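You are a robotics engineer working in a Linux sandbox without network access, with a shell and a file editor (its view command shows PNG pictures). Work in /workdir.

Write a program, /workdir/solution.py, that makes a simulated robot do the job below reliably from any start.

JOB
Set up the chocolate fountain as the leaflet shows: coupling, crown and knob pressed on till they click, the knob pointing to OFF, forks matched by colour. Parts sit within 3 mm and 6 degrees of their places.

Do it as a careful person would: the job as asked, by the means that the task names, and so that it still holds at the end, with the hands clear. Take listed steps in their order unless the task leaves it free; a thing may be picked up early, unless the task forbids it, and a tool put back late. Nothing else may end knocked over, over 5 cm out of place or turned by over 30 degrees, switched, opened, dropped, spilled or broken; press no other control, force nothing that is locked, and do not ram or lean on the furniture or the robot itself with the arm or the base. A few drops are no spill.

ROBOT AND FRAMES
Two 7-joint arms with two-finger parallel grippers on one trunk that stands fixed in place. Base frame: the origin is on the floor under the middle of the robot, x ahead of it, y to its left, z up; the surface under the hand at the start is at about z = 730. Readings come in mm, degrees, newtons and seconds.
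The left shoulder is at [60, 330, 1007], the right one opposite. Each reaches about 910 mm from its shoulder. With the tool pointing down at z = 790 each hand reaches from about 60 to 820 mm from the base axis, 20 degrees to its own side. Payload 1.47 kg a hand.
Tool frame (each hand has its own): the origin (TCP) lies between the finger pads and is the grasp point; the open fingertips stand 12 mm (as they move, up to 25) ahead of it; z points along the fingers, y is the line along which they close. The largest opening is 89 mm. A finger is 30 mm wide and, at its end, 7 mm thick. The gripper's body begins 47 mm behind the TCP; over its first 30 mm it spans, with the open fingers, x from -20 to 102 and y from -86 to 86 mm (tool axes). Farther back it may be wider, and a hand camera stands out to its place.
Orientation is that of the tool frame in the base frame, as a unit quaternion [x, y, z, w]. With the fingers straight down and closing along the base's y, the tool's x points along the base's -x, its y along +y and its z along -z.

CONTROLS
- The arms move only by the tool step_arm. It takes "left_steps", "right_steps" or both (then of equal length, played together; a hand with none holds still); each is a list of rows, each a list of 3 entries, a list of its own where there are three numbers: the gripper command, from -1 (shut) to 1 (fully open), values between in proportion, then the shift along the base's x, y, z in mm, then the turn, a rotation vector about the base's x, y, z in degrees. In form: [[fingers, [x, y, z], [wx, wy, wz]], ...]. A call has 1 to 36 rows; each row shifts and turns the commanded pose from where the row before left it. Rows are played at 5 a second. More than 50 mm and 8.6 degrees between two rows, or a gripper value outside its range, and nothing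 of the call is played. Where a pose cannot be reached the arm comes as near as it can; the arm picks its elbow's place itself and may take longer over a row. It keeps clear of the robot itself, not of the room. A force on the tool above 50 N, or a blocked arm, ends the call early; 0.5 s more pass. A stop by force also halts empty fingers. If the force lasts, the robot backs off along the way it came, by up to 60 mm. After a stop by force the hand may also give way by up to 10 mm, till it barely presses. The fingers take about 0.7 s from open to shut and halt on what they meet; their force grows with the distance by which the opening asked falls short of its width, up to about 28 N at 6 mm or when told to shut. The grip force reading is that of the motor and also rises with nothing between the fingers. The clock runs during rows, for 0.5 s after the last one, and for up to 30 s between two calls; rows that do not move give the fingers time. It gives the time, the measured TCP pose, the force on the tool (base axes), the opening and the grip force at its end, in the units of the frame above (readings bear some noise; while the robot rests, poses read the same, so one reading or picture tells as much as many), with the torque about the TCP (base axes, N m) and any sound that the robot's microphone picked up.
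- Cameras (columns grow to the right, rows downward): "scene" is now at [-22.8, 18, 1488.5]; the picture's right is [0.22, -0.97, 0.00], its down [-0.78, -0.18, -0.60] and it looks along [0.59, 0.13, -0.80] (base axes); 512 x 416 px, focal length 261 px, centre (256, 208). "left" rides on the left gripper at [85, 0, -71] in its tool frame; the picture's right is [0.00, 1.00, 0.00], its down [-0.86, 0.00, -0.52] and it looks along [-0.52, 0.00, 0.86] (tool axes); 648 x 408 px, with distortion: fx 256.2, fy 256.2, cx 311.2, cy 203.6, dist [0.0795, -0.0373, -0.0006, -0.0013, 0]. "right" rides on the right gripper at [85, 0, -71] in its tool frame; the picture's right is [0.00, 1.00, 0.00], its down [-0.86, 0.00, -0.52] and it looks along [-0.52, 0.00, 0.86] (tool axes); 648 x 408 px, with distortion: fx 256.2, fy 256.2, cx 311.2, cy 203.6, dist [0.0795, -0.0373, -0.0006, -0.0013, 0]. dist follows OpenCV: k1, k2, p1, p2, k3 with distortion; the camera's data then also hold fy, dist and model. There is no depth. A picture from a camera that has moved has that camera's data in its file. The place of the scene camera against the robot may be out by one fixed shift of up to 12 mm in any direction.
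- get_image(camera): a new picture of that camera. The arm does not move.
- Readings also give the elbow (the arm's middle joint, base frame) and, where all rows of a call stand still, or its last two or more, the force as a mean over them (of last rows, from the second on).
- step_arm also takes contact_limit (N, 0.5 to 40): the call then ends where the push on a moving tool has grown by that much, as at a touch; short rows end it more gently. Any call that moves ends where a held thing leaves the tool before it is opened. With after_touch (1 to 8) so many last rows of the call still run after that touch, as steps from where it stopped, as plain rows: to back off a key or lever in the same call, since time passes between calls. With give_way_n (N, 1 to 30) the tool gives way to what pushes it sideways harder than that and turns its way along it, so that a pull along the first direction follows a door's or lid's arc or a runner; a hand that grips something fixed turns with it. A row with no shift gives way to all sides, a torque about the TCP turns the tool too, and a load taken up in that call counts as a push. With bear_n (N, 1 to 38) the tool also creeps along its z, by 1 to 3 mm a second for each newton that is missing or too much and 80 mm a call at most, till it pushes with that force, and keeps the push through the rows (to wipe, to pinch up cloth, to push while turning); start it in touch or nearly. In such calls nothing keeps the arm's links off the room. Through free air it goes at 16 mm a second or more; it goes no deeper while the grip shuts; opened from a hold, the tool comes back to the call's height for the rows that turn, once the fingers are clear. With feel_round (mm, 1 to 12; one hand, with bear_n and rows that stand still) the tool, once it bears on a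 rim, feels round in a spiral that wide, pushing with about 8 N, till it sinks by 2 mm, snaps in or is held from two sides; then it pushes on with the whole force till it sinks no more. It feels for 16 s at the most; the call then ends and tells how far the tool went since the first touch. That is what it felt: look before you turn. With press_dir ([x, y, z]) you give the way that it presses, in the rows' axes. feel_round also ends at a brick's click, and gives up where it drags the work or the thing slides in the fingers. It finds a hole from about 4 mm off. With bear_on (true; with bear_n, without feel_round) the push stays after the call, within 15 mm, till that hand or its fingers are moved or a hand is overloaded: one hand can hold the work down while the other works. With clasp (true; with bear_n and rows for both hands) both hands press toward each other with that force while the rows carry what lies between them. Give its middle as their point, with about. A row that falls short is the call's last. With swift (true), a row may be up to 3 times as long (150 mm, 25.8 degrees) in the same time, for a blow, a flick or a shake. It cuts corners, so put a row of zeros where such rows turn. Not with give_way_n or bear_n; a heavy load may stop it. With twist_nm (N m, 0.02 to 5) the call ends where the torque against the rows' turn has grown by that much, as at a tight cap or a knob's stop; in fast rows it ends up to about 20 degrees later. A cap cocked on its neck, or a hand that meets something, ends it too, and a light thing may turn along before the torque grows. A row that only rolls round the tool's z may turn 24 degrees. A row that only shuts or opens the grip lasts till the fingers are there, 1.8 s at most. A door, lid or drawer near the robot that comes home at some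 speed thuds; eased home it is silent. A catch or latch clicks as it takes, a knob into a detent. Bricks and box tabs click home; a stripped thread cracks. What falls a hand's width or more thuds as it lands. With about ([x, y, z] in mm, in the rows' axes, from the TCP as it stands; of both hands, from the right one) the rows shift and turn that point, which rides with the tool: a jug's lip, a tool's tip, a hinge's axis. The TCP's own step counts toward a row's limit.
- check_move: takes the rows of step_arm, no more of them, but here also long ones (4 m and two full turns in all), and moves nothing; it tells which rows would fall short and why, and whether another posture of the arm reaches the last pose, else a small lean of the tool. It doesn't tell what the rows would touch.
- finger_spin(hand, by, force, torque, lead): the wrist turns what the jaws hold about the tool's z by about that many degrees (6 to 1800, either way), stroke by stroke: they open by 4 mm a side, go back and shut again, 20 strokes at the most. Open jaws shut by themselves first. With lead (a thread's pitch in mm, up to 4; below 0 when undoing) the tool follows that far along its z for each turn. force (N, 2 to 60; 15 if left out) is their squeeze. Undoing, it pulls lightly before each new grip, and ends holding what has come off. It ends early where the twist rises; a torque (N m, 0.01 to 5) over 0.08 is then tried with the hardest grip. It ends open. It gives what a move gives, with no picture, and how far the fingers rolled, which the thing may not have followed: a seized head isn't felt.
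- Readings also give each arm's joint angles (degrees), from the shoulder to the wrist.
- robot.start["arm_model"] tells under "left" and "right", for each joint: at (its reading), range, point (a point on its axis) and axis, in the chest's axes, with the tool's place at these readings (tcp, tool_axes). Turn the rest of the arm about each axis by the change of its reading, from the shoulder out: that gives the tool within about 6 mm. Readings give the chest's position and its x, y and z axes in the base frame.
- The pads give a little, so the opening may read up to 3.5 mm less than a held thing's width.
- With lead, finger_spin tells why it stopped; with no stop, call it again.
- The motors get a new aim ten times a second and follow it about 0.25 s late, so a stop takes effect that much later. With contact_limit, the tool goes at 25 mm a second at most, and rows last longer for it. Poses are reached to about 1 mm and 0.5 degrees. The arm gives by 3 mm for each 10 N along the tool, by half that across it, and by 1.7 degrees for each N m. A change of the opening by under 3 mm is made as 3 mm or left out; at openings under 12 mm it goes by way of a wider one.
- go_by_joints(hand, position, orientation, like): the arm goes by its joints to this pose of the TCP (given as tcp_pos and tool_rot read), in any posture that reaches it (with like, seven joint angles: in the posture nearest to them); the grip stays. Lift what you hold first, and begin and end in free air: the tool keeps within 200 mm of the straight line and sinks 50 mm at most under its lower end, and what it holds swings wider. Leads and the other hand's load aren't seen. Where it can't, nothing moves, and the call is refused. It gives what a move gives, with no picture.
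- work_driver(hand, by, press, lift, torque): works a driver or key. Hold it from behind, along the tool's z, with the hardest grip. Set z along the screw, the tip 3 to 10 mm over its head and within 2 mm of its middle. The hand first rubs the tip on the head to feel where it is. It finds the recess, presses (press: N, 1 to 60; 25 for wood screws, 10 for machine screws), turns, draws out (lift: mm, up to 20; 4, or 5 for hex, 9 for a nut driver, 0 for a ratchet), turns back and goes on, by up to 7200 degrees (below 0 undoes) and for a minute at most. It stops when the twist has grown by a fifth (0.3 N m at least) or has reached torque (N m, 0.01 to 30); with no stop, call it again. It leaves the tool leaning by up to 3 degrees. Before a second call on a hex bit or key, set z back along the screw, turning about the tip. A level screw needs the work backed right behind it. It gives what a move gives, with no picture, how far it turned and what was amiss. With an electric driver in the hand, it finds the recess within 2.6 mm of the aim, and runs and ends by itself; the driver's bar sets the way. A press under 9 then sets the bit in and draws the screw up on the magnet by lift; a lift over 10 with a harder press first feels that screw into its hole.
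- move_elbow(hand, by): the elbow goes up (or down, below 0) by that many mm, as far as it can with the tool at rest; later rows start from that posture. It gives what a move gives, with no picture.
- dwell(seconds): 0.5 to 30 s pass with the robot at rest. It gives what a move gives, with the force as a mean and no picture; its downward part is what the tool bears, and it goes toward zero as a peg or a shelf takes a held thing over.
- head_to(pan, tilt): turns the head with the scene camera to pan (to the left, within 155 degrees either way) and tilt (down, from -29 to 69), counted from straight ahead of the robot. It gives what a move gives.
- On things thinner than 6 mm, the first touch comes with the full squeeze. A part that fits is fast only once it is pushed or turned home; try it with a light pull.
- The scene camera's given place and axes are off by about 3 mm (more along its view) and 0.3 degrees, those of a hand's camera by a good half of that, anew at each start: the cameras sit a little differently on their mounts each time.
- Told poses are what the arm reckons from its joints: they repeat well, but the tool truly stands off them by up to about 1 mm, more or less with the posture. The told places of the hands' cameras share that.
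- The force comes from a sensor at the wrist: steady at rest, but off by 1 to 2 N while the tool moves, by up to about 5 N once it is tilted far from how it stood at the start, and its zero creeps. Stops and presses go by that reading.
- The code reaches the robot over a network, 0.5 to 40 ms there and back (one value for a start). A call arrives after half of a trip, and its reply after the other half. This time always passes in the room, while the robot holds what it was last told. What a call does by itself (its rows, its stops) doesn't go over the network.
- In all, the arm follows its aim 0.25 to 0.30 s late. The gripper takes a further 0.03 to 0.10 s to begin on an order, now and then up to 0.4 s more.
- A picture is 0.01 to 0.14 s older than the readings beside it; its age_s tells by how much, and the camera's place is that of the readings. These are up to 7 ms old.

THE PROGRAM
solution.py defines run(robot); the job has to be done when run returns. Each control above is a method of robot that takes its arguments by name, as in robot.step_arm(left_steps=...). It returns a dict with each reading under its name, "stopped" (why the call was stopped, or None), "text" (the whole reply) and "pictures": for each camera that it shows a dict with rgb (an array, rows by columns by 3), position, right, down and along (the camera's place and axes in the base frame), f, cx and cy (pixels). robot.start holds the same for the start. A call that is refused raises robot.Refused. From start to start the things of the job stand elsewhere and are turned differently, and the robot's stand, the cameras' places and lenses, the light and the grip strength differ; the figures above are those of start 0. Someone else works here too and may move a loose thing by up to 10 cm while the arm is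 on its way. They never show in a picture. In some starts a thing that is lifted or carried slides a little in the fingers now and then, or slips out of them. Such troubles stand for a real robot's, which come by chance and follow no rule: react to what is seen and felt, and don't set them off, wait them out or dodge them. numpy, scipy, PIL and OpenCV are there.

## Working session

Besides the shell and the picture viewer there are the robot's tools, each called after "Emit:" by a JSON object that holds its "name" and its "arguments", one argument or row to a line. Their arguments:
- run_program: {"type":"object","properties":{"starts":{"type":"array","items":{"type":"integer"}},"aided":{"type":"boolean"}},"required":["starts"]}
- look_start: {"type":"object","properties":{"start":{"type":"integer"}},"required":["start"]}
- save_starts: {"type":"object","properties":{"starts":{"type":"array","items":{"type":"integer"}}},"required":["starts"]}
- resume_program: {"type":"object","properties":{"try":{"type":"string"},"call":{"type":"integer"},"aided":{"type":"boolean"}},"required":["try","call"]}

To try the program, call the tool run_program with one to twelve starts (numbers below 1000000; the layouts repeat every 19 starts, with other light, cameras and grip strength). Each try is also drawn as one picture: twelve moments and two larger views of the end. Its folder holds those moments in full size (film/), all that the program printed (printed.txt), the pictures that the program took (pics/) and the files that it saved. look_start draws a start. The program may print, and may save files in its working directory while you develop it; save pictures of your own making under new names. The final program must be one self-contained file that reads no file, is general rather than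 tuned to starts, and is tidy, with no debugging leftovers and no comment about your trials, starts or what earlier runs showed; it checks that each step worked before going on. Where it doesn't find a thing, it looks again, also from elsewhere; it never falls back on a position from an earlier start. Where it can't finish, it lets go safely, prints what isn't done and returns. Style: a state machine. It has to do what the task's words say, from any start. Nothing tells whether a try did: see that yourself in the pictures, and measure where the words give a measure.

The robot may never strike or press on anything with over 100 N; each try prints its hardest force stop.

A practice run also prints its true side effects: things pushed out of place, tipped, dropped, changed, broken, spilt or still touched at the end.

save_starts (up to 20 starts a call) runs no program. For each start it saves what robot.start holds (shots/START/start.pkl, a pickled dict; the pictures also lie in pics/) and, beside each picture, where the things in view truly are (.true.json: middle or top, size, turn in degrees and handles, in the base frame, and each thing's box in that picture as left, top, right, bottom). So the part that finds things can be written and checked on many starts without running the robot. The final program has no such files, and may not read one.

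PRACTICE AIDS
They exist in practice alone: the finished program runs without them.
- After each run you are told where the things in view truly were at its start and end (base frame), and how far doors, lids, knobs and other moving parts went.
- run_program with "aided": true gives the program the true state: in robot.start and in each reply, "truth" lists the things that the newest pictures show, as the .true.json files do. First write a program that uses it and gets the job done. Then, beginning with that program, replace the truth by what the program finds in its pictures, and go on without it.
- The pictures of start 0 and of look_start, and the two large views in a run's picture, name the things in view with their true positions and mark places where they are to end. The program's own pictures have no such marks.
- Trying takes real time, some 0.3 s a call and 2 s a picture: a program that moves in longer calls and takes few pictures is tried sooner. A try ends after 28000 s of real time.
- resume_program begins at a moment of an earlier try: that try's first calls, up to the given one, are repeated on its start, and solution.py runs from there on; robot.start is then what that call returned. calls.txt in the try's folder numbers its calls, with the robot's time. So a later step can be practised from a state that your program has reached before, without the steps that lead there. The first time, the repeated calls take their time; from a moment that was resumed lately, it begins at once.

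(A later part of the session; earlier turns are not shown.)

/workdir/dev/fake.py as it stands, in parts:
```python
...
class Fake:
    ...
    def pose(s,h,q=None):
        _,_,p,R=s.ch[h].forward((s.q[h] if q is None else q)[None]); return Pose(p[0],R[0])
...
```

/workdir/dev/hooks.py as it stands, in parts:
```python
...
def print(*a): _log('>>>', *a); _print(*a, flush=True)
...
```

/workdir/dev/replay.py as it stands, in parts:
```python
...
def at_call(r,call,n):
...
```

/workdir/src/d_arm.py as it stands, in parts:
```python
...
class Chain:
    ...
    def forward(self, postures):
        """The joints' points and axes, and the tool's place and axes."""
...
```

View /workdir/tmp/a.png

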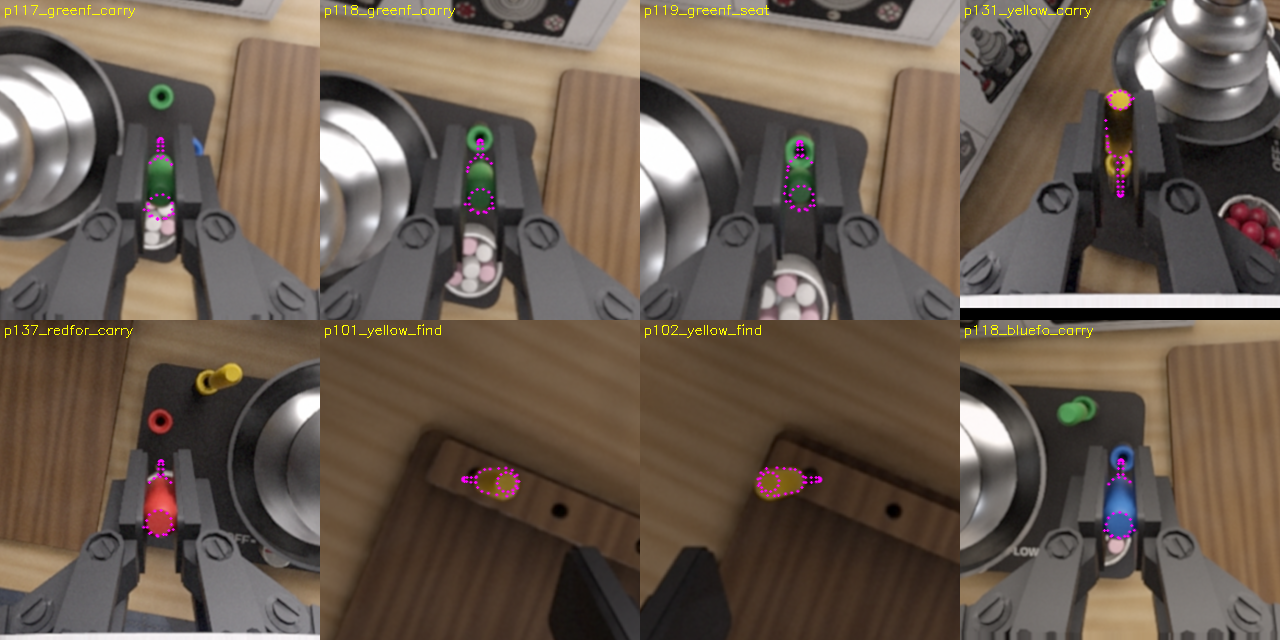

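```bash
cd /workdir/dev; awk '{n=substr($1,2)+0} n>=400&&n<=430' ../runs/015_start16/moves.txt | cut -c1-130; awk '{n=substr($1,2)+0} n>=360&&n<=369' ../runs/015_start11/moves.txt | cut -c1-130; cat > t1.py <<'E'
from replay import *
for call in (406,426):
    job,rb=at_call('15_16',call,100)
    J={h:np.vstack([rb.ch[h].forward(rb.q[h][None])[0][0][[0,3,5]],rb.pose(h).p]) for h in rb.q}
    print(J); S={h:np.vstack([np.linspace(J[h][k],J[h][k+1],12) for k in range(3)]) for h in J}
    D=np.linalg.norm(S['left'][:,None]-S['right'],axis=-1); i,j=np.unravel_index(D.argmin(),D.shape); print(D.min(),i,j)
a=job.arms[0]; print(a.chain.limits.T); 
for q in a.home_postures[:60:3]: print(q.round(),a.chain.forward(q[None])[0][0][3].round())
E
OMP_NUM_THREADS=1 python3 t1.py
```

```text
   #400 686s step l  p[428.5 247.9 842.3] F[ 1.2  0.1 -0.9] o88.4 j[12, -12, 0, 158, 17, 22, -41] 
   #402 692s step l  p[ 343.1  446.3 1056.2] F[ 3.  -0.1 -2.5] o88.4 j[-18, -60, -10, 157, 5, 55, -28] 
   #403 692s go_b l  p[ 343.5  445.9 1055.2] F[ 2.8  0.  -2.7] o88.4 j[-20, -60, -9, 157, 7, 55, -30] 
   #404 693s step r  p[ 343.6 -445.6 1055.5] F[-0.6 -1.4 -1. ] o88.8 j[4, -66, -25, 156, -20, 58, -7] 
   #405 694s go_b r  p[ 343.5 -445.6 1055.5] F[-0.5 -1.2 -1.1] o88.8 j[11, -70, -29, 156, -27, 60, -1] 
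   #406 699s step r  p[230.4 287.4 869.5] F[-0.6 -1.3 -0.6] o88.8 j[41, 30, 36, 110, -60, 24, 57] ['right hand out of reach, appro
   #407 701s step r  p[230.2 287.3 909.2] F[-0.5 -1.2 -0.9] o88.8 j[38, 26, 41, 110, -52, 27, 51] 
   #408 711s step r  p[226.9 383.6 835.5] F[-0.3 -1.1 -0.5] o88.8 j[36, 61, 54, 83, -48, 32, -7] 
   #410 712s step r  p[284.6 448.4 841.2] F[-0.2 -1.1 -1.1] o88.8 j[39, 76, 58, 64, -45, 26, -23] 
   #412 714s step r  p[343.4 380.6 835.9] F[-0.5 -1.  -0.6] o88.8 j[41, 57, 39, 76, -50, 29, 22] 
   #414 720s step r  p[ 342.6 -445.1 1055.7] F[-0.7 -1.1 -1. ] o88.8 j[-8, -62, -17, 157, -6, 55, -18] 
   #415 724s go_b r  p[ 343.2 -445.4 1055.6] F[-0.4 -1.  -1.2] o88.8 j[-67, -29, 16, 132, -143, -61, 113] 
   #416 730s step r  p[252.6 317.6 807.3] F[-0.2 -1.  -0.8] o88.8 j[-72, -59, 121, 100, -64, -39, 93] 
   #418 750s step r  p[ 343.5 -445.  1055.5] F[-0.7 -1.1 -0.8] o88.8 j[-65, -29, 14, 132, -144, -61, 115] 
   #419 757s go_b r  p[ 343.3 -445.8 1055.5] F[-0.2 -0.9 -1. ] o88.8 j[-151, 80, 144, 154, -44, 71, 14] 
   #420 758s step r  p[ 343.4 -445.1 1095.5] F[-0.6 -1.1 -1.3] o88.8 j[-148, 78, 148, 147, -40, 75, 14] 
   #421 773s step r  p[ 343.9 -445.4 1055. ] F[-0.1 -0.9 -1.4] o88.8 j[-151, 80, 144, 154, -44, 71, 14] 
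   #422 774s go_b r  p[ 343.9 -445.5 1055.1] F[-0.2 -0.9 -1.4] o88.8 j[-150, 81, 144, 153, -44, 72, 15] 
   #423 775s step r  p[ 343.7 -445.2 1095.4] F[-0.4 -1.1 -1. ] o88.8 j[-147, 78, 148, 147, -41, 76, 15] 
   #424 792s step r  p[ 344.2 -445.  1055.4] F[-0.1 -1.  -0.8] o88.8 j[-149, 82, 143, 153, -45, 73, 15] 
   #425 797s go_b r  p[ 343.7 -445.  1055.3] F[-0.6 -1.3 -0.9] o88.8 j[31, -82, -36, 153, -46, 73, 16] 
   #426 802s step r  p[231.9 218.9 903.8] F[-0.3 -1.  -1.1] o88.8 j[39, 16, 42, 122, -76, 39, 106] ['right hand out of reach, appr
   #427 803s step r  p[232.5 217.9 943.4] F[-0.5 -1.  -0.9] o88.8 j[37, 10, 44, 122, -68, 38, 98] 
   #428 826s step r  p[ 343.5 -445.  1056.1] F[-0.5 -0.9 -1.1] o88.8 j[28, -79, -36, 154, -43, 71, 13] 
   #429 828s go_b r  p[ 344.1 -445.5 1054.6] F[-0.8 -0.7 -1. ] o88.8 j[-31, -59, -1, 156, 18, 57, -38] 
   #430 834s step r  p[273.9 347.5 824.4] F[-0.1 -1.  -0.7] o88.8 j[48, 52, 21, 78, 39, 45, -100] 
   #360 624s step l  p[716.2 579.2 804.1] F[-0.7 -0.6 -1.3] o88.9 j[-69, 66, 62, 90, -72, 37, 14] 
   #363 626s step l  p[717.  580.4 798.8] F[-0.8 -1.1 -1. ] o66.8 j[-68, 66, 61, 89, -73, 37, 14] 
   #364 627s step l {'contact_limit': 6} p[715.7 581.4 775.3] F[-0.7 -0.8 -0.8] o66.8 j[-68, 69, 60, 88, -75, 36, 15] 
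   #365 629s step l  p[715.7 581.3 775.4] F[-0.7 -0.9 -1. ] o55.1 j[-68, 69, 60, 88, -75, 36, 15] 
   #366 630s step l  p[715.8 581.4 803.3] F[-0.9 -0.9 -2.1] o55.1 j[-69, 66, 62, 89, -72, 38, 14] 
   #367 631s step l  p[715.6 581.  817.8] F[-0.7 -0.8 -1.9] o55.1 j[-69, 65, 63, 90, -71, 39, 13] 
   #368 635s step l  p[ 378.3  458.  1035. ] F[-0.8 -1.  -2.1] o55.1 j[-149, 72, 137, 152, -48, 64, 14] 
   #369 636s step l  p[ 361.   451.8 1045.9] F[-0.9 -0.8 -1.3] o62.9 j[-151, 76, 141, 153, -45, 67, 13] ['heard: crash, thud']
{'left': array([[  60.  ,  330.1 , 1007.1 ],
       [-156.9 ,  259.91, 1198.5 ],
       [ 159.32,  409.07, 1231.52],
       [ 343.42,  445.02, 1053.63]]), 'right': array([[  60.  , -329.9 , 1007.1 ],
       [ 178.09, -186.4 , 1239.59],
       [ 211.18,  113.76, 1060.31],
       [ 231.01,  285.68,  868.53]])}
207.37405835645032 0 31
{'left': array([[  60.  ,  330.1 , 1007.1 ],
       [-156.9 ,  259.91, 1198.5 ],
       [ 159.32,  409.07, 1231.52],
       [ 343.42,  445.02, 1053.63]]), 'right': array([[  60.  , -329.9 , 1007.1 ],
       [ 129.81, -228.2 , 1277.97],
       [ 149.41,   73.2 , 1098.77],
       [ 234.05,  216.71,  901.36]])}
220.79191059921587 0 32
[[-175. -116. -175.   -3. -175.  -95. -175.]
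 [ 175.  118.  175.  181.  175.  178.  175.]]
[ -67.  -29.   15.  132. -143.  -61.  114.] [  34.  233. 1287.]
[-140.   88.  142.  152.  -52.   81.   22.] [-142.  543. 1058.]
[-64. -63.  19. 154.  44.  72. -60.] [ -29.  108. 1184.]
[  68.   85. -149.  149.   67.  111.  -83.] [ 194.   73. 1075.]
[ 13. -71. -30. 155. -29.  61.   1.] [-189.  413. 1148.]
[  3. -66. -25. 156. -18.  57.  -8.] [-187.  365. 1169.]
[-21. -60.  -8. 157.   8.  55. -30.] [-155.  255. 1199.]
[ 48. -93. -37. 151. -56.  88.  26.] [-116.  569. 1031.]
[-126.   98.  144.  151.  -60.   94.   29.] [ -89.  588. 1008.]
[  46.  -51.  -37.  132.  141.  -63. -157.] [ -56.  498. 1224.]
[-159.   75.  146.  155.  -37.   66.    8.] [-183.  456. 1123.]
[-144. -102.   24.  147.   76.  143.  -94.] [313. 174. 993.]
[-139.   48.  144.  132.  145.  -60. -162.] [ -61.  479. 1235.]
[-110.  108.  149.  149.  -66.  109.   36.] [-16. 614. 960.]
[  71. -109.  -30.  149.  -67.  111.   36.] [ -8. 615. 956.]
[  78.  -75.  -37.  138.  118.  -89. -131.] [  37.  602. 1125.]
[ 12. -35. -28. 129. 171. -52. 168.] [ -61.  381. 1274.]
[-164.   36.  150.  129.  167.  -53.  172.] [ -63.  393. 1271.]
```

```bash
cd /workdir; ls; ls src dev runs | head -100; wc -l src/*.py; cat build.sh
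```

```text
build.sh
dev
pics
runs
shots
solution.py
src
start0
tmp
dev:
cals.pkl
chroma.py
core.py
fake.py
fix0.pkl
fix1.pkl
fix10.pkl
fix11.pkl
fix12.pkl
fix13.pkl
fix14.pkl
fix15.pkl
fix16.pkl
fix17.pkl
fix18.pkl
fix2.pkl
fix3.pkl
fix4.pkl
fix5.pkl
fix6.pkl
fix7.pkl
fix8.pkl
fix9.pkl
hooks.py
kin.py
mbase.json
mbase.py
mbase2.json
mbase2.py
meas.py
mfing.py
mfing2.py
o1.txt
o2.txt
opt.py
replay.py
runfake.sh
rz.py
side.py
side2.py
t1.py
t2.py
tcal.py
tcheck.py
tfake.py
tfind.py
thand.py
tparts.py
tplan.py
tri.py
tsurvey.py
ttable.py
v1.py
vgrip.py
view.py

runs:
002_start0
003_start19
004_start19
005_start19
006_start0
006_start1
006_start10
006_start11
006_start2
006_start3
006_start4
006_start5
006_start6
006_start7
006_start8
006_start9
007_start12
007_start13
007_start14
007_start15
007_start16
007_start17
007_start18
008_start0
009_start0
009_start1
009_start2
010_start0
011_start0
012_start12
012_start14
012_start3
012_start4
012_start5
012_start6
012_start7
012_start8
013_start12
013_start13
013_start14
013_start3
013_start4
  395 src/a_shapes.py
  515 src/b_vision.py
  160 src/c_table.py
  339 src/d_arm.py
  172 src/e_plan.py
  409 src/f_job.py
 1990 total
#!/bin/bash
# build.sh [dev [drop-probability [folder:snapshot[:last part]]]] : joins the modules into solution.py
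cd /workdir; cat src/*.py > solution.py
[ "$1" = dev ] && sed -e "s/^_DROP = .*/_DROP = ${2:-0.0}/" -e "s/^_RESUME = .*/_RESUME = '$3'/" dev/hooks.py >> solution.py
python3 -c "import ast;ast.parse(open('solution.py').read())" && wc -l solution.py
```

```bash
cd /workdir; cat src/a_shapes.py
```

```text
"""Sets up the chocolate fountain as its leaflet shows.

The hand cameras find each part by fitting its known shape to the edges in the pictures.
A state machine takes the parts in the leaflet's order through the states
FIND, PICK, CARRY, SEAT, PRESS and CHECK, and goes back to FIND when a step has failed.
Lengths are in mm, angles in degrees, forces in N.
"""
import re
from contextlib import suppress
from dataclasses import dataclass, field
from enum import Enum, auto
from functools import cache, cached_property
from itertools import permutations

import cv2
import numpy as np
from scipy.spatial.transform import Rotation

UP = np.array([0.0, 0.0, 1.0])
TABLE = 730.0
BOARD_HEIGHT = 10.0


# ---------------------------------------------------------------- poses

def unit(v):
    v = np.asarray(v, float)
    return v / (np.linalg.norm(v, axis=-1, keepdims=True) + 1e-12)


def turn(axis, degrees):
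    return Rotation.from_rotvec(unit(axis) * degrees, degrees=True).as_matrix()


def yaw(degrees):
    return turn(UP, degrees)


def pitch(degrees):
    return turn([0, 1, 0], degrees)


def angle_between(a, b):
    return np.degrees(np.arccos(np.clip(unit(a) @ unit(b), -1, 1)))


def turn_onto(a, b):
    """The shortest turn that takes direction a to direction b."""
    axis = np.cross(unit(a), unit(b))
    return turn(axis if np.linalg.norm(axis) > 1e-9 else [0, 1, 0], angle_between(a, b))


def heading(v):
    return np.degrees(np.arctan2(v[1], v[0]))


def wrap(degrees):
    return (degrees + 180) % 360 - 180


class Pose:
    """A place p and axes R. Calling it takes points from its own frame to the outer one."""

    def __init__(self, p=(0, 0, 0), R=None):
        self.p = np.array(p, float)
        self.R = np.eye(3) if R is None else R

    def __call__(self, points):
        return np.asarray(points, float) @ self.R.T + self.p

    def __matmul__(self, other):
        return Pose(self(other.p), self.R @ other.R)

    def local(self, points):
        return (np.asarray(points, float) - self.p) @ self.R

    def inverse(self):
        return Pose(-self.p @ self.R, self.R.T)

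    def shifted(self, by):
        return Pose(self.p + by, self.R)

    def turned(self, R, about):
        return Pose(about + R @ (self.p - about), R @ self.R)

    @property
    def axis(self):
        return self.R[:, 2]

    @property
    def tilt(self):
        return angle_between(self.axis, UP)


# ---------------------------------------------------------------- shapes

class Shape:
    """What fitting and planning ask of a solid, all in the solid's own frame."""

    middle = np.zeros(3)
    reach = 0.0

    def distance(self, points):
        """Signed distance from each point to the surface."""
        raise NotImplementedError

    def edges(self, eye):
        """Points, tangents and weights of the edges that face the eye."""
        raise NotImplementedError

    def tops(self, pose, places):
        """The level of the posed solid's top over each place; far below where there is none."""
        points = places * [1, 1, 0] + UP * (pose(self.middle)[2] + self.reach)
        for _ in range(30):
            points[:, 2] -= np.maximum(self.distance(pose.local(points)), 0)
        return points[:, 2]

    def hides(self, points, eye):
        """For each point, whether the solid stands between it and the eye."""
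        ray = unit(eye - points)
        nearest = ((self.middle - points) * ray).sum(1)
        miss = np.linalg.norm(points + nearest[:, None] * ray - self.middle, axis=1)
        near = np.flatnonzero((miss < self.reach) & (nearest > -self.reach))
        hidden = np.zeros(len(points), bool)
        travelled = np.maximum(nearest[near] - self.reach, 1.2)
        for _ in range(30):
            if not len(near):
                break
            gap = self.distance(points[near] + travelled[:, None] * ray[near])
            hidden[near[gap < -0.3]] = True
            travelled = travelled + np.maximum(gap, 1.2)
            going = (gap >= -0.3) & (travelled < nearest[near] + self.reach)
            near, travelled = near[going], travelled[going]
        return hidden


class Lathe(Shape):
    """A solid of revolution about z, given by its (radius, height) section, anticlockwise."""

    CELL, MARGIN = 0.25, 12.0
    EDGE_POINTS, FACE_POINTS = 40, 12

    def __init__(self, *section):
        self.section = np.array(section, float)
        self.radius, self.height = self.section.max(0)
        self.middle = UP * self.height / 2
        self.reach = np.hypot(self.radius, self.height / 2)
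        self.sides = np.roll(self.section, -1, 0) - self.section
        self.normals = unit(self.sides[:, ::-1] * [1, -1])

    @cached_property
    def distances(self):
        width = int((self.radius + self.MARGIN) / self.CELL)
        solid = np.zeros((int((self.height + 2 * self.MARGIN) / self.CELL), 2 * width), np.uint8)
        for side in (1, -1):
            corners = (self.section * [side, 1] + [0, self.MARGIN]) / self.CELL + [width, 0]
            cv2.fillPoly(solid, [np.round(corners).astype(np.int32)], 1)
        outside, inside = (cv2.distanceTransform(m, cv2.DIST_L2, 5) for m in (1 - solid, solid))
        return (outside - np.maximum(inside - 1, 0))[:, width:] * self.CELL

    def distance(self, points):
        rows, columns = self.distances.shape
        r = np.hypot(points[..., 0], points[..., 1]) / self.CELL
        z = (points[..., 2] + self.MARGIN) / self.CELL
        i, j = np.clip(z, 0, rows - 1), np.minimum(r, columns - 1)
        beyond = np.hypot(z - i, r - j) * self.CELL
        return self.distances[(i + 0.5).astype(int), (j + 0.5).astype(int)] + beyond

    @cached_property
    def rims(self):
        """Points on the circular edges, their tangents and the normals of the faces at either side."""
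        rows = []
        for k, (r, z) in enumerate(self.section):
            if r > 0:
                count = int(np.clip(2.2 * r, 12, 64))
                a = (np.arange(count) + k / 3) * 2 * np.pi / count
                out = np.c_[np.cos(a), np.sin(a), 0 * a]
                faces = [n[0] * out + n[1] * UP for n in self.normals[[k - 1, k]]]
                rows.append([r * out + z * UP, np.cross(UP, out), *faces])
        return [np.vstack(column) for column in zip(*rows)]

    def edges(self, eye):
        points, tangents, before, after = self.rims
        front = [(face * (eye - points)).sum(1) > 0 for face in (before, after)]
        crease = np.clip(1.5 * (1 - (before * after).sum(1)), 0, 1) / 2
        weights = np.where(front[0] != front[1], 1.0, front[0] * crease)
        parts = [(points, tangents, weights)]
        bearing, away = np.arctan2(eye[1], eye[0]), np.hypot(eye[0], eye[1]) + 1e-9
        for (r, z), side, (outward, upward) in zip(self.section, self.sides, self.normals):
            cosine = (r - upward * (eye[2] - z) / max(outward, 1e-9)) / away
            if outward > 0.1 and abs(cosine) < 1:
                for a in bearing + np.arccos(cosine) * np.array([1, -1]):
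                    out = np.array([np.cos(a), np.sin(a), 0])
                    start, run = r * out + z * UP, side[0] * out + side[1] * UP
                    across = np.linalg.norm(np.cross(run, unit(eye - start)))
                    parts.append(line(start, start + run, int(across / 2.5)))
        return joined(parts)

    @cached_property
    def skin(self):
        """Evenly spread surface points and their normals."""
        area = np.cumsum(np.linalg.norm(self.sides, axis=1) * (self.section + self.sides / 2)[:, 0])
        share = np.interp((np.arange(400) + 0.5) / 400, np.r_[0, area / area[-1]], np.arange(len(area) + 1))
        k = share.astype(int)
        r, z = (self.section[k] + (share - k)[:, None] * self.sides[k]).T
        a = 2.39996 * np.arange(len(k))
        out = np.c_[np.cos(a), np.sin(a), 0 * a]
        return r[:, None] * out + z[:, None] * UP, self.normals[k, :1] * out + self.normals[k, 1:] * UP

    @cached_property
    def looks(self):
        """How it looks from 0, 5, ... 180 degrees off its axis toward x, counted from its middle.

        For each such eye, as columns: points on the visible edges, points a little along them, and points that face it.
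        """
        looks = []
        for polar in range(0, 181, 5):
            eye = self.middle + 280 * pitch(polar)[:, 2]
            (points, tangents, weights), (skin, normals) = self.edges(eye), self.skin
            facing = np.maximum((normals * unit(eye - skin)).sum(1), 0) ** 4
            rim = drawn(weights * ~self.hides(points, eye), self.EDGE_POINTS)
            face = drawn(facing * ~self.hides(skin, eye), self.FACE_POINTS)
            rows = np.vstack([points[rim], points[rim] + tangents[rim], skin[face]]) - self.middle
            looks.append(np.vstack([rows.T, np.ones(len(rows))]))
        return np.array(looks, np.float32)

    @cached_property
    def lying_tilts(self):
        """The tilts at which the solid can lie on its side: along the long sides of its hull."""
        hull = cv2.convexHull(self.section.astype(np.float32))[:, 0]
        sides = np.roll(hull, -1, 0) - hull
        return [90 - np.degrees(np.arctan2(dr, dz)) for dr, dz in sides if dz > 0.3 * self.height]

    def lowest(self, R):
        """The point that is lowest when the solid is turned by R."""
        points = np.outer(self.section[:, 0], -unit(R[2] * [1, 1, 0])) + np.outer(self.section[:, 1], UP)
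        return points[(points @ R[2]).argmin()]

    def resting(self, middle, R, level):
        """The pose with its middle over the given one and its lowest point at the level."""
        return Pose([*(middle - R @ self.middle)[:2], level - R[2] @ self.lowest(R)], R)


class Block(Shape):
    """A box between two corners; only its top shows edges, short of the rounded corners."""

    def __init__(self, low, high):
        self.low, self.high = np.array(low, float), np.array(high, float)
        self.middle, self.half = (self.low + self.high) / 2, (self.high - self.low) / 2
        self.reach = np.linalg.norm(self.half)

    def distance(self, points):
        over = np.abs(points - self.middle) - self.half
        return np.linalg.norm(np.maximum(over, 0), axis=-1) + np.minimum(over.max(-1), 0)

    def edges(self, eye):
        parts = []
        for k in (0, 1):
            along = np.eye(3)[1 - k] * max(self.half[1 - k] - 15, 5)
            for out in np.eye(3)[k] * [[1], [-1]]:
                top = self.middle + (out + UP) * self.half
                level = top - 2 * UP * self.half if out @ (eye - top) > 0 else top
                parts.append(line(level - along, level + along, int(self.half[1 - k] / 4)))
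        return joined(parts)


class Group(Shape):
    """Several solids, each at its own place."""

    def __init__(self, *members):
        self.members = [(shape, np.array(place, float)) for shape, place in members]
        self.middle = self.members[0][0].middle + self.members[0][1]
        self.reach = max(np.linalg.norm(s.middle + p - self.middle) + s.reach for s, p in self.members)

    def distance(self, points):
        return np.min([shape.distance(points - place) for shape, place in self.members], axis=0)

    def edges(self, eye):
        found = [(shape.edges(eye - place), place) for shape, place in self.members]
        return joined([(points + place, *rest) for (points, *rest), place in found])

    def hides(self, points, eye):
        return np.any([shape.hides(points - place, eye - place) for shape, place in self.members], axis=0)


def line(start, end, count):
    start, end = np.array(start, float), np.array(end, float)
    points = start + (np.arange(count)[:, None] + 0.5) / max(count, 1) * (end - start)
    return points, np.tile(unit(end - start), (count, 1)), np.ones(count)


def drawn(weights, count):
    """So many indices, spread evenly by weight."""
    return np.searchsorted(np.cumsum(weights), (np.arange(count) + 0.5) / count * weights.sum())


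def joined(parts):
    points, tangents, weights = (np.concatenate(column) for column in zip(*parts))
    return points[weights > 0.1], tangents[weights > 0.1], weights[weights > 0.1]


# ---------------------------------------------------------------- the things of the job

def tier(rim, collar):
    knee = (rim + collar) / 2 + 1
    return Lathe((collar - 4, 15), (knee, 9), (rim - 2, 0), (rim, 0), (rim, 2.5), (knee, 13), (collar, 18),
                 (collar, 26), (collar - 4, 26))


CUP = Lathe((0, 0), (23, 0), (27.5, 37), (24.8, 37), (24, 28), (0, 28))
FORK = Lathe((0, 0), (1.5, 0), (1.5, 73), (3, 73), (6, 80), (6, 117), (4, 121), (0, 121))
TUBE = Lathe((4.5, 20), (8, 20), (8, 62), (9.5, 62), (9.5, 72), (8, 72), (4.5, 67))
TUBES = [(12, 130), (50, 96), (50, -96), (12, -130)]
WELLS = [(-61.5, 113), (-61.5, -113)]
STEM = (-93, 0)
FORK_COLOURS = ("green", "blue", "yellow", "red")

# The base's frame stands on the table under the drive shaft: x to the back, y to the left.
BASE = Group((Block((-115, -150, 0), (70, 150, 20)), (0, 0, 0)),
             (Lathe((0, 20), (52, 20), (52, 66), (41, 66), (38.5, 63.5), (38.5, 60), (3.7, 60), (3.7, 72), (0, 72)),
              (0, 0, 0)),
             (Lathe((0, 20), (3, 20), (3, 31), (0, 31)), (*STEM, 0)),
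             *[(Lathe((0, 19), (24.6, 19), (24.6, 20), (0, 20)), (*well, 0)) for well in WELLS],
             *[(TUBE, (*tube, 0)) for tube in TUBES])
TIER_BOARD = Group((Block((-155, -130, 0), (155, 130, BOARD_HEIGHT)), (0, 0, 0)))
FORK_BOARD = Group((Block((-155, -125, 0), (155, 125, BOARD_HEIGHT)), (0, 0, 0)),
                   (Block((-15, -112, 0), (15, 112, 40)), (130, 0, BOARD_HEIGHT)))
LEAFLET = Block((0, -225, 0), (100, 225, 335))


@dataclass(eq=False)
class Part:
    name: str
    shape: Lathe
    colour: str
    bands: list                  # where it may be gripped: lowest and highest level, and the width there
    seat: tuple                  # its origin when assembled, in the base's frame
    travel: float                # how far it slides down onto its seat
    press: tuple = None          # if it clicks on: the level of its top and the opening to press there with
    drag: float = 0.0            # the friction that it meets on the way down
    pose: Pose = None
    placed: bool = False
    host: "Part" = None          # for a fork that was in the way, the fork in whose tube it waits
    ghosts: list = field(default_factory=list)      # places where a close look didn't show it

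    @property
    def target(self):
        return (self.host or self).seat

    @property
    def lift(self):
        """How far it has to rise to be clear of what it stands on or in."""
        return 62.0 if self.shape is FORK else 28.0

    @property
    def most_short(self):
        """How far above its seat it may be let go."""
        return self.travel / 2 if self.press else 2.0

    @property
    def most_left(self):
        """How far above its seat it may seem to stop without having caught on something."""
        return self.travel - 3 if self.press else 6.0

    @property
    def most_off(self):
        """How far its middle may seem to be from its place; a fork leans in its tube."""
        return 6.0 if self.shape is FORK else 3.0


def parts_of_leaflet():
    """The parts in the order in which the leaflet puts them on."""
    knob = Lathe((0, 0), (14.4, 0), (14.4, 17), (13.6, 18), (0, 18))
    coupling = Lathe((0, 12), (4.2, 12), (4.2, 2), (6.3, 0), (10.5, 0), (10.5, 14), (3.6, 14), (3.6, 28), (0, 28))
    basin = Lathe((12, 0), (38, 0), (38, 6), (78, 27), (78, 39), (75, 39), (74, 29), (37, 9), (37, 4.5), (29, 4.5),
                  (29, 19), (26, 17), (26, 4.5), (12, 4.5))
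    auger = Lathe((0, 0), (11, 0), (11, 100), (5, 100), (5, 106), (2.7, 112), (0, 112))
    tower = Lathe((14.5, 0), (25, 0), (25, 47), (22, 47), (22, 76), (19, 76), (19, 105), (16, 105), (16, 125),
                  (12.5, 125), (12.5, 2))
    crown = Lathe((18.5, 0), (20, 0), (20, 9), (22.4, 9), (22.4, 18), (15, 18), (12, 15), (12, 9), (16.5, 9), (16.5, 2))
    return [
        Part("knob", knob, "white", [(0, 18, 28.8)], (*STEM, 20), 11, press=(18, 0)),
        Part("coupling", coupling, "black", [(0, 14, 21)], (0, 0, 60), 12, press=(28, 0), drag=8),
        Part("basin", basin, "steel", [(7, 19, 58)], (0, 0, 60), 28),
        Part("auger", auger, "white", [(55, 100, 22)], (0, 0, 74), 14),
        Part("tower", tower, "steel", [(105, 125, 32), (76, 105, 38)], (0, 0, 64.5), 122),
        Part("large tier", tier(58, 26.5), "steel", [(18, 26, 53)], (0, 0, 96.5), 93),
        Part("middle tier", tier(48, 23.5), "steel", [(18, 26, 47)], (0, 0, 125), 65),
        Part("small tier", tier(38, 20.5), "steel", [(18, 26, 41)], (0, 0, 153.5), 36),
        Part("crown", crown, "steel", [(9, 18, 44.8)], (0, 0, 181.5), 8, press=(18, 30)),
        Part("raspberries", CUP, "any", [(25, 37, 55)], (*WELLS[0], 9), 11),
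        Part("marshmallows", CUP, "any", [(25, 37, 55)], (*WELLS[1], 9), 11),
        *[Part(f"{colour} fork", FORK, colour, [(82, 117, 12)], None, 52) for colour in FORK_COLOURS],
    ]
```

```bash
cd /workdir; cat src/d_arm.py
```

```text
# ---------------------------------------------------------------- the arms

OPEN = 89.0
STILL = (np.zeros(3), np.zeros(3))
CAMERA_DOWN = 31.0               # the lean at which the hand camera looks straight down


class StepFailed(Exception):
    """A step didn't go as planned; the part has to be found anew."""


def tool_axes(azimuth, lean):
    """Fingers down with the camera toward the azimuth, then leaning that way."""
    return yaw(azimuth) @ pitch(-lean) @ np.diag([1.0, -1.0, -1.0])


def looking_at(place, azimuth, lean, distance, offset=(0, 0)):
    """The tool's pose for a picture of a place from this distance, with the camera moved ahead and aside."""
    R = tool_axes(azimuth, lean)
    return Pose(place + R @ (pitch(-CAMERA_DOWN) @ [*offset, -distance] - CAMERA), R)


def balls(*groups):
    """Rows of x, y, z and radius, mirrored across the tool's y."""
    half = np.vstack([np.c_[centres, np.full(len(centres), radius)] for centres, radius in groups])
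    return np.unique(np.vstack([half, half * [1, -1, 1, 1]]) + 0.0, axis=0)


def finger_balls(opening):
    gap, tip = opening / 2, fingertip(opening)
    return balls((corners([-11.5, -4, 4, 11.5], [gap + 3.6], tip - np.array([3.6, 11, 21, 33])), 3.6),
                 (corners([-4, 4], [gap + 7.5], tip - np.array([12, 24, 36])), 5.5),
                 (corners([-8, 8], [gap + 10], [tip - 48]), 9),
                 (corners([0], [0.8 * gap + 30], [tip - 62]), 12), (corners([0], [0.6 * gap + 48], [tip - 77]), 12))


BODY = balls((corners([-10, 10], [0, 19, 38], [-58]), 12), (corners([-9, 9], [0, 32], [-80]), 21),
             (corners([-8, 8], [25], [-110]), 28), (corners([0], [10], [-145, -185]), 45),
             (corners([0], [0], [-245]), 65), (corners([-42], [6], [-92, -113]), 17),
             (np.array([[92, 0, -82]]), 21), (np.array([[70, 0, -98], [52, 0, -110]]), 11))


def part_balls(part):
    """Balls along a part's axis that wrap it, or rings of small ones if it is wide."""
    shape = part.shape
    if shape.radius > 30:
        rims = shape.rims[0]
        return np.c_[rims, np.full(len(rims), 2.0)][::5]
    levels = np.linspace(0, shape.height, int(shape.height / 12) + 2)
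    ring = np.array([yaw(a)[0] for a in range(0, 360, 45)]) * shape.radius
    return np.array([[*point[:2], level, 2.0] for level in levels for point in ring])


def loaded_balls(part, held, opening):
    """The balls of the fingers and of the part that they hold, in the tool's frame."""
    carried = part_balls(part)
    return np.vstack([finger_balls(opening), np.c_[held(carried[:, :3]), carried[:, 3]]])


def placed_balls(poses, rows):
    centres = np.array([pose(rows[:, :3]) for pose in poses])
    return centres, np.broadcast_to(rows[:, 3], centres.shape[:2])


def clearance(centres, radii, things, floor=TABLE):
    """For each row of balls, the least gap to the floor and the things, up to 30 mm."""
    gaps = np.minimum(centres[..., 2] - radii - floor, 30)
    low, high = centres.min((0, 1)), centres.max((0, 1))
    for shape, pose in things:
        middle = pose(shape.middle)
        if np.linalg.norm(np.clip(middle, low, high) - middle) > shape.reach + radii.max() + 30:
            continue
        near = np.linalg.norm(centres - middle, axis=-1) < shape.reach + radii + 30
        if near.any():
            gaps[near] = np.minimum(gaps[near], shape.distance(pose.local(centres[near])) - radii[near])
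    return gaps.min(-1)


def between(start, end, shares):
    rotation = Rotation.from_matrix(end.R @ start.R.T).as_rotvec()
    turns = Rotation.from_rotvec(np.outer(shares, rotation)).as_matrix()
    return [Pose(start.p + share * (end.p - start.p), R @ start.R) for share, R in zip(shares, turns)]


def steps_along(waypoints):
    """Poses at most 25 mm and 6 degrees apart on the straight ways between waypoints."""
    poses = [waypoints[0]]
    for start, end in zip(waypoints, waypoints[1:]):
        count = int(max(np.linalg.norm(end.p - start.p) / 25, degrees_apart(start, end) / 6)) + 1
        poses += between(start, end, np.arange(1, count + 1) / count)
    return poses


def degrees_apart(a, b):
    return np.degrees(np.arccos(np.clip((np.trace(a.R.T @ b.R) - 1) / 2, -1, 1)))


def rows_between(start, end, shares):
    spin = Rotation.from_matrix(end.R @ start.R.T).as_rotvec(degrees=True)
    return [((end.p - start.p) * share, spin * share) for share in shares]


class Chain:
    """The joints of an arm, which follow the tool by the least change. Methods take a stack of postures."""

    def __init__(self, model, chest, tool):
        self.at, self.limits, self.tool = np.array(model["at"]), np.array(model["range"]), tool
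        self.points, self.axes = chest(model["point"]), unit(model["axis"]) @ chest.R.T

    def forward(self, postures):
        """The joints' points and axes, and the tool's place and axes."""
        spins = (postures - self.at)[..., None] * self.axes
        turns = Rotation.from_rotvec(spins.reshape(-1, 3), degrees=True).as_matrix().reshape(-1, 7, 3, 3)
        R, shift, points, axes = np.tile(np.eye(3), (len(postures), 1, 1)), 0.0, [], []
        for k in range(7):
            points.append(R @ self.points[k] + shift)
            axes.append(R @ self.axes[k])
            R = R @ turns[:, k]
            shift = points[k] - R @ self.points[k]
        return np.stack(points, 1), np.stack(axes, 1), R @ self.tool.p + shift, R @ self.tool.R

    def change(self, postures, pose):
        """The least change of the joints that takes the tool toward a pose."""
        points, axes, p, R = self.forward(postures)
        gain = np.concatenate([np.cross(axes, p[:, None] - points) / 1000, axes], -1)
        miss = np.hstack([(pose.p - p) / 1000, Rotation.from_matrix(pose.R @ R.transpose(0, 2, 1)).as_rotvec()])
        pull = np.linalg.solve(gain.transpose(0, 2, 1) @ gain + 2e-5 * np.eye(6), miss[..., None])
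        return np.clip(np.degrees(gain @ pull)[..., 0], -40, 40)

    def postures_at(self, pose):
        """A spread of the postures that put the tool at a pose."""
        postures = np.random.default_rng(0).uniform(*(0.8 * self.limits.T), (400, 7))
        for _ in range(40):
            change = self.change(postures, pose)
            postures = (postures + change + 170) % 360 - 170
        margins = np.abs(postures[..., None] - self.limits).min((1, 2))
        margins *= (np.abs(change).max(1) < 0.1) & (np.clip(postures, *self.limits.T) == postures).all(1)
        return postures[peaks(margins, postures, 18, 60)]

    def effort(self, postures, waypoints, things):
        """For each posture, a cost of following the waypoints from it; infinite where that can't be done."""
        track = [postures]
        for pose in steps_along(waypoints):
            track.append(track[-1] + self.change(track[-1], pose))
        track = np.array(track)
        speed = np.abs(np.diff(track, axis=0)).max((0, 2))
        margin = np.minimum(track - self.limits[:, 0], self.limits[:, 1] - track).min((0, 2))
        joints = self.forward(track.reshape(-1, 7))[0]
        elbow, wrist = joints[:, 3], joints[:, 5]
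        forearm = elbow[:, None] + np.linspace(0, 1, 5)[:, None] * (wrist - elbow)[:, None]
        room = clearance(forearm, np.full(forearm.shape[:2], 60.0), things).reshape(len(track), -1).min(0)
        height = (elbow[:, 2] - self.points[0, 2]).reshape(len(track), -1).min(0)
        inward = np.hypot(elbow[:, 0], elbow[:, 1]).reshape(len(track), -1).min(0)
        cost = (4 * ramp(margin, 30, 4) ** 2 + 10 * ramp(speed, 12, 35) + 4 * ramp(room, 30, 5)
                + 2 * ramp(height, 120, -60) + 4 * ramp(inward, 240, 140))
        return np.where((margin > 4) & (speed < 35) & (room > 5), cost, np.inf)


class Arm:
    """One arm with its hand and camera."""

    LONGEST, WRIST_BACK, WRIST_ASIDE = 649.0, 247.0, 76.0
    SWING_HEIGHT = 980.0

    def __init__(self, robot, side):
        self.robot, self.side, self.reply = robot, side, robot.start
        chest = Pose(robot.start["chest position"], np.array(robot.start["chest axes"]).T)
        self.chain = Chain(robot.start["arm_model"][side], chest, self.pose)
        self.shoulder = self.chain.points[0]
        self.home = looking_at(np.array([380, 1.35 * self.shoulder[1], TABLE]), 0, CAMERA_DOWN, 430)
        self.home_postures = self.chain.postures_at(self.home)
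        self.calibration, self.asked, self.clicked = Calibration(), OPEN, False
        self.shunned = []        # poses that it has failed to reach

    def reading(self, name):
        return np.array(self.reply[f"{self.side}_{name}"], float)

    @property
    def pose(self):
        return Pose(self.reading("tcp_pos"), Rotation.from_quat(self.reading("tool_rot")).as_matrix())

    @property
    def posture(self):
        return self.reading("joint angles")

    @property
    def opening(self):
        return float(self.reading("opening"))

    def wrists(self, poses):
        """For each pose of the tool, where the wrist is and how far the last joint is from its middle."""
        toward = np.array([pose.local(self.shoulder) for pose in poses])
        aside = self.WRIST_ASIDE * unit(toward * [1, 1, 0]) - self.WRIST_BACK * UP
        return np.array([pose(w) for pose, w in zip(poses, aside)]), np.degrees(np.arctan2(toward[:, 1], -toward[:, 0]))

    def strain(self, poses):
        """For each pose, a cost that grows toward the limits of the arm and is infinite past them."""
        wrists, roll = self.wrists(poses)
        spare = self.LONGEST - np.linalg.norm(wrists - self.shoulder, axis=1)
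        bend = np.array([angle_between(w - self.shoulder, pose.axis) for pose, w in zip(poses, wrists)])
        cost = 3 * ramp(spare, 70, 10) ** 2 + (roll / 100) ** 4 + 3 * ramp(spare, 360, 430) + 3 * ramp(bend, 110, 135)
        for shunned in self.shunned:
            cost += [4 * (np.linalg.norm(pose.p - shunned.p) < 100 and degrees_apart(pose, shunned) < 25) for pose in poses]
        return np.where((spare > 10) & (spare < 430) & (np.abs(roll) < 150) & (bend < 135), cost, np.inf)

    def body_balls(self, poses):
        """The balls of the hand's body and of the forearm."""
        centres, radii = placed_balls(poses, BODY)
        wrists = self.wrists(poses)[0]
        forearm = wrists[:, None] + unit(self.shoulder - wrists)[:, None] * np.array([0, 80, 160])[:, None]
        return np.hstack([centres, forearm]), np.hstack([radii, np.full(forearm.shape[:2], 60.0)])

    def room(self, poses, things, extra):
        """For each pose, the least gap between the things and the arm with some more balls on the tool."""
        return np.minimum(clearance(*self.body_balls(poses), things), clearance(*placed_balls(poses, extra), things))

    def steps(self, rows):
        fingers = self.asked / (OPEN / 2) - 1
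        return {f"{self.side}_steps": [[fingers, [*map(float, shift)], [*map(float, spin)]] for shift, spin in rows]}

    def play(self, rows, **options):
        """Plays shifts and turns of the tool; tells whether all of them were played."""
        for first in range(0, len(rows), 36):
            self.reply = self.robot.step_arm(**self.steps(rows[first:first + 36]), **options)
            self.clicked |= bool(re.search(r"^heard.*(snap|click)", self.reply["text"], re.MULTILINE))
            if self.reply["stopped"]:
                return False
        return True

    def grip(self, opening):
        self.asked = opening
        self.play([STILL] * 2)

    def try_move(self, goal, pace=48.0):
        """Goes straight to a pose, easing in and out; tells whether it came to rest there."""
        start = self.pose
        count = int(1.45 * max(np.linalg.norm(goal.p - start.p) / pace, degrees_apart(start, goal) / 8.2)) + 1
        shares = 1 - 0.4 * np.cos(2 * np.pi * (np.arange(count) + 0.5) / count)
        if not self.play([*rows_between(start, goal, shares / shares.sum()), STILL]):
            raise StepFailed(self.reply["stopped"])
        return np.linalg.norm(self.pose.p - goal.p) < 6 and degrees_apart(self.pose, goal) < 3

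    def move(self, goal, pace=48.0):
        if not self.try_move(goal, pace):
            raise StepFailed(f"the {self.side} arm fell short of its pose")

    def rise(self, height, pace=48.0):
        if self.pose.p[2] < height - 2:
            self.try_move(self.pose.shifted(UP * (height - self.pose.p[2])), pace)

    def feel(self, goal, force, pace):
        """Goes slowly toward a pose till the push grows by the force; tells whether it got there."""
        start, self.clicked = self.pose, False
        count = int(max(np.linalg.norm(goal.p - start.p) / pace, degrees_apart(start, goal) / 2)) + 1
        played = self.play(rows_between(start, goal, [1 / count] * count), contact_limit=force)
        given = self.pose.p - goal.p
        if played and np.linalg.norm(given) > 2:
            self.play([(given / 2, np.zeros(3))] * 2)
        return played and np.linalg.norm(given) <= 2

    def swing_home(self, then, things):
        """Goes home by the joints, through free air, into a posture that suits the waypoints after it."""
        costs = self.chain.effort(self.home_postures, [self.home, *then], things)
        costs += np.abs(self.home_postures - self.posture).max(1) / 150
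        for k in np.argsort(costs)[:min(np.isfinite(costs).sum(), 8)]:
            try:
                self.reply = self.robot.go_by_joints(
                    hand=self.side, position=self.home.p.tolist(), like=self.home_postures[k].tolist(),
                    orientation=Rotation.from_matrix(self.home.R).as_quat().tolist())
                return
            except self.robot.Refused:
                continue

    def level_path(self, start, end):
        """The middle pose and the poses of a path on which the last joint turns the way that it can."""
        options = []
        for about in (0, 180):
            middle = between(start, end, [0.5])[0]
            middle = middle.turned(yaw(about), middle.p)
            path = between(start, middle, np.linspace(0, 1, 12)) + between(middle, end, np.linspace(0, 1, 12))
            options.append((np.abs(self.wrists(path)[1]).max() + about / 18, [middle] if about else [], path))
        return min(options, key=lambda option: option[0])[1:]

    def route(self, start, goal, things, extra):
        """Waypoints from one pose to another that pass over the things as low as is safe."""
        near = np.linalg.norm((start.p - goal.p)[:2]) < 80
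        gap = np.clip(self.room([start, goal], things, extra).min() - 2, 5, 20) if near else 20
        for height in min(start.p[2], goal.p[2]) + np.arange(0, 450, 15):
            first, last = (pose.shifted(UP * max(height - pose.p[2], 0)) for pose in (start, goal))
            vias, path = self.level_path(first, last)
            if self.room(path, things, extra).min() >= gap:
                break
        return [start, first, *vias, last, goal]

    def from_home(self, waypoints, things, extra):
        """The way from home along these waypoints, and what it costs in the best posture."""
        way = [*self.route(self.home, waypoints[0], things, extra), *waypoints[1:]]
        return way, self.chain.effort(self.home_postures, way, things).min()

    def follow(self, waypoints, pace=48.0):
        """Goes along waypoints as far as it can; tells whether it reached the last."""
        return all(self.try_move(end, pace) for start, end in zip(waypoints, waypoints[1:])
                   if np.linalg.norm(end.p - start.p) > 0.01 or degrees_apart(start, end) > 0.01)

    def confirm(self, waypoints):
        """Asks the robot whether the arm, as it stands, can go along these waypoints."""
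        rows = [rows_between(start, end, [1])[0] for start, end in zip([self.pose, *waypoints], waypoints)]
        if "fall short" in self.robot.check_move(**self.steps(rows))["text"]:
            self.shunned += [waypoints[0], waypoints[-1]]
            raise StepFailed(f"the {self.side} arm can't take it all the way")

    def go_home(self, things, extra, then):
        """Goes home and there takes a posture that suits the waypoints after it."""
        if not self.follow(self.route(self.pose, self.home, things, extra)):
            self.rise(self.home.p[2])
        if self.pose.p[2] > self.SWING_HEIGHT:
            self.swing_home(then, things)

    def travel(self, goal, things, extra, then, careful):
        """Goes to a pose in a posture that also suits the waypoints after it, by way of home if need be."""
        route = self.route(self.pose, goal, things, extra)
        cost = self.chain.effort(self.posture[None], [*route, *then], things)[0]
        if cost > (20 if careful else 2):
            anew, least = self.from_home([goal, *then], things, extra)
            if least + 2 < cost:
                self.go_home(things, extra, anew)
                route = self.route(self.pose, goal, things, extra)
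                cost = self.chain.effort(self.posture[None], [*route, *then], things)[0]
        if not np.isfinite(cost) or not self.follow(route, 32 if careful else 48):
            self.shunned += [goal, *then[-1:]]
            raise StepFailed(f"the {self.side} arm can't get there")

    def shot(self):
        return self.robot.get_image(camera=self.side)["pictures"][self.side], self.pose, self.opening

    def look(self):
        return Picture(*self.shot(), self.calibration)
```

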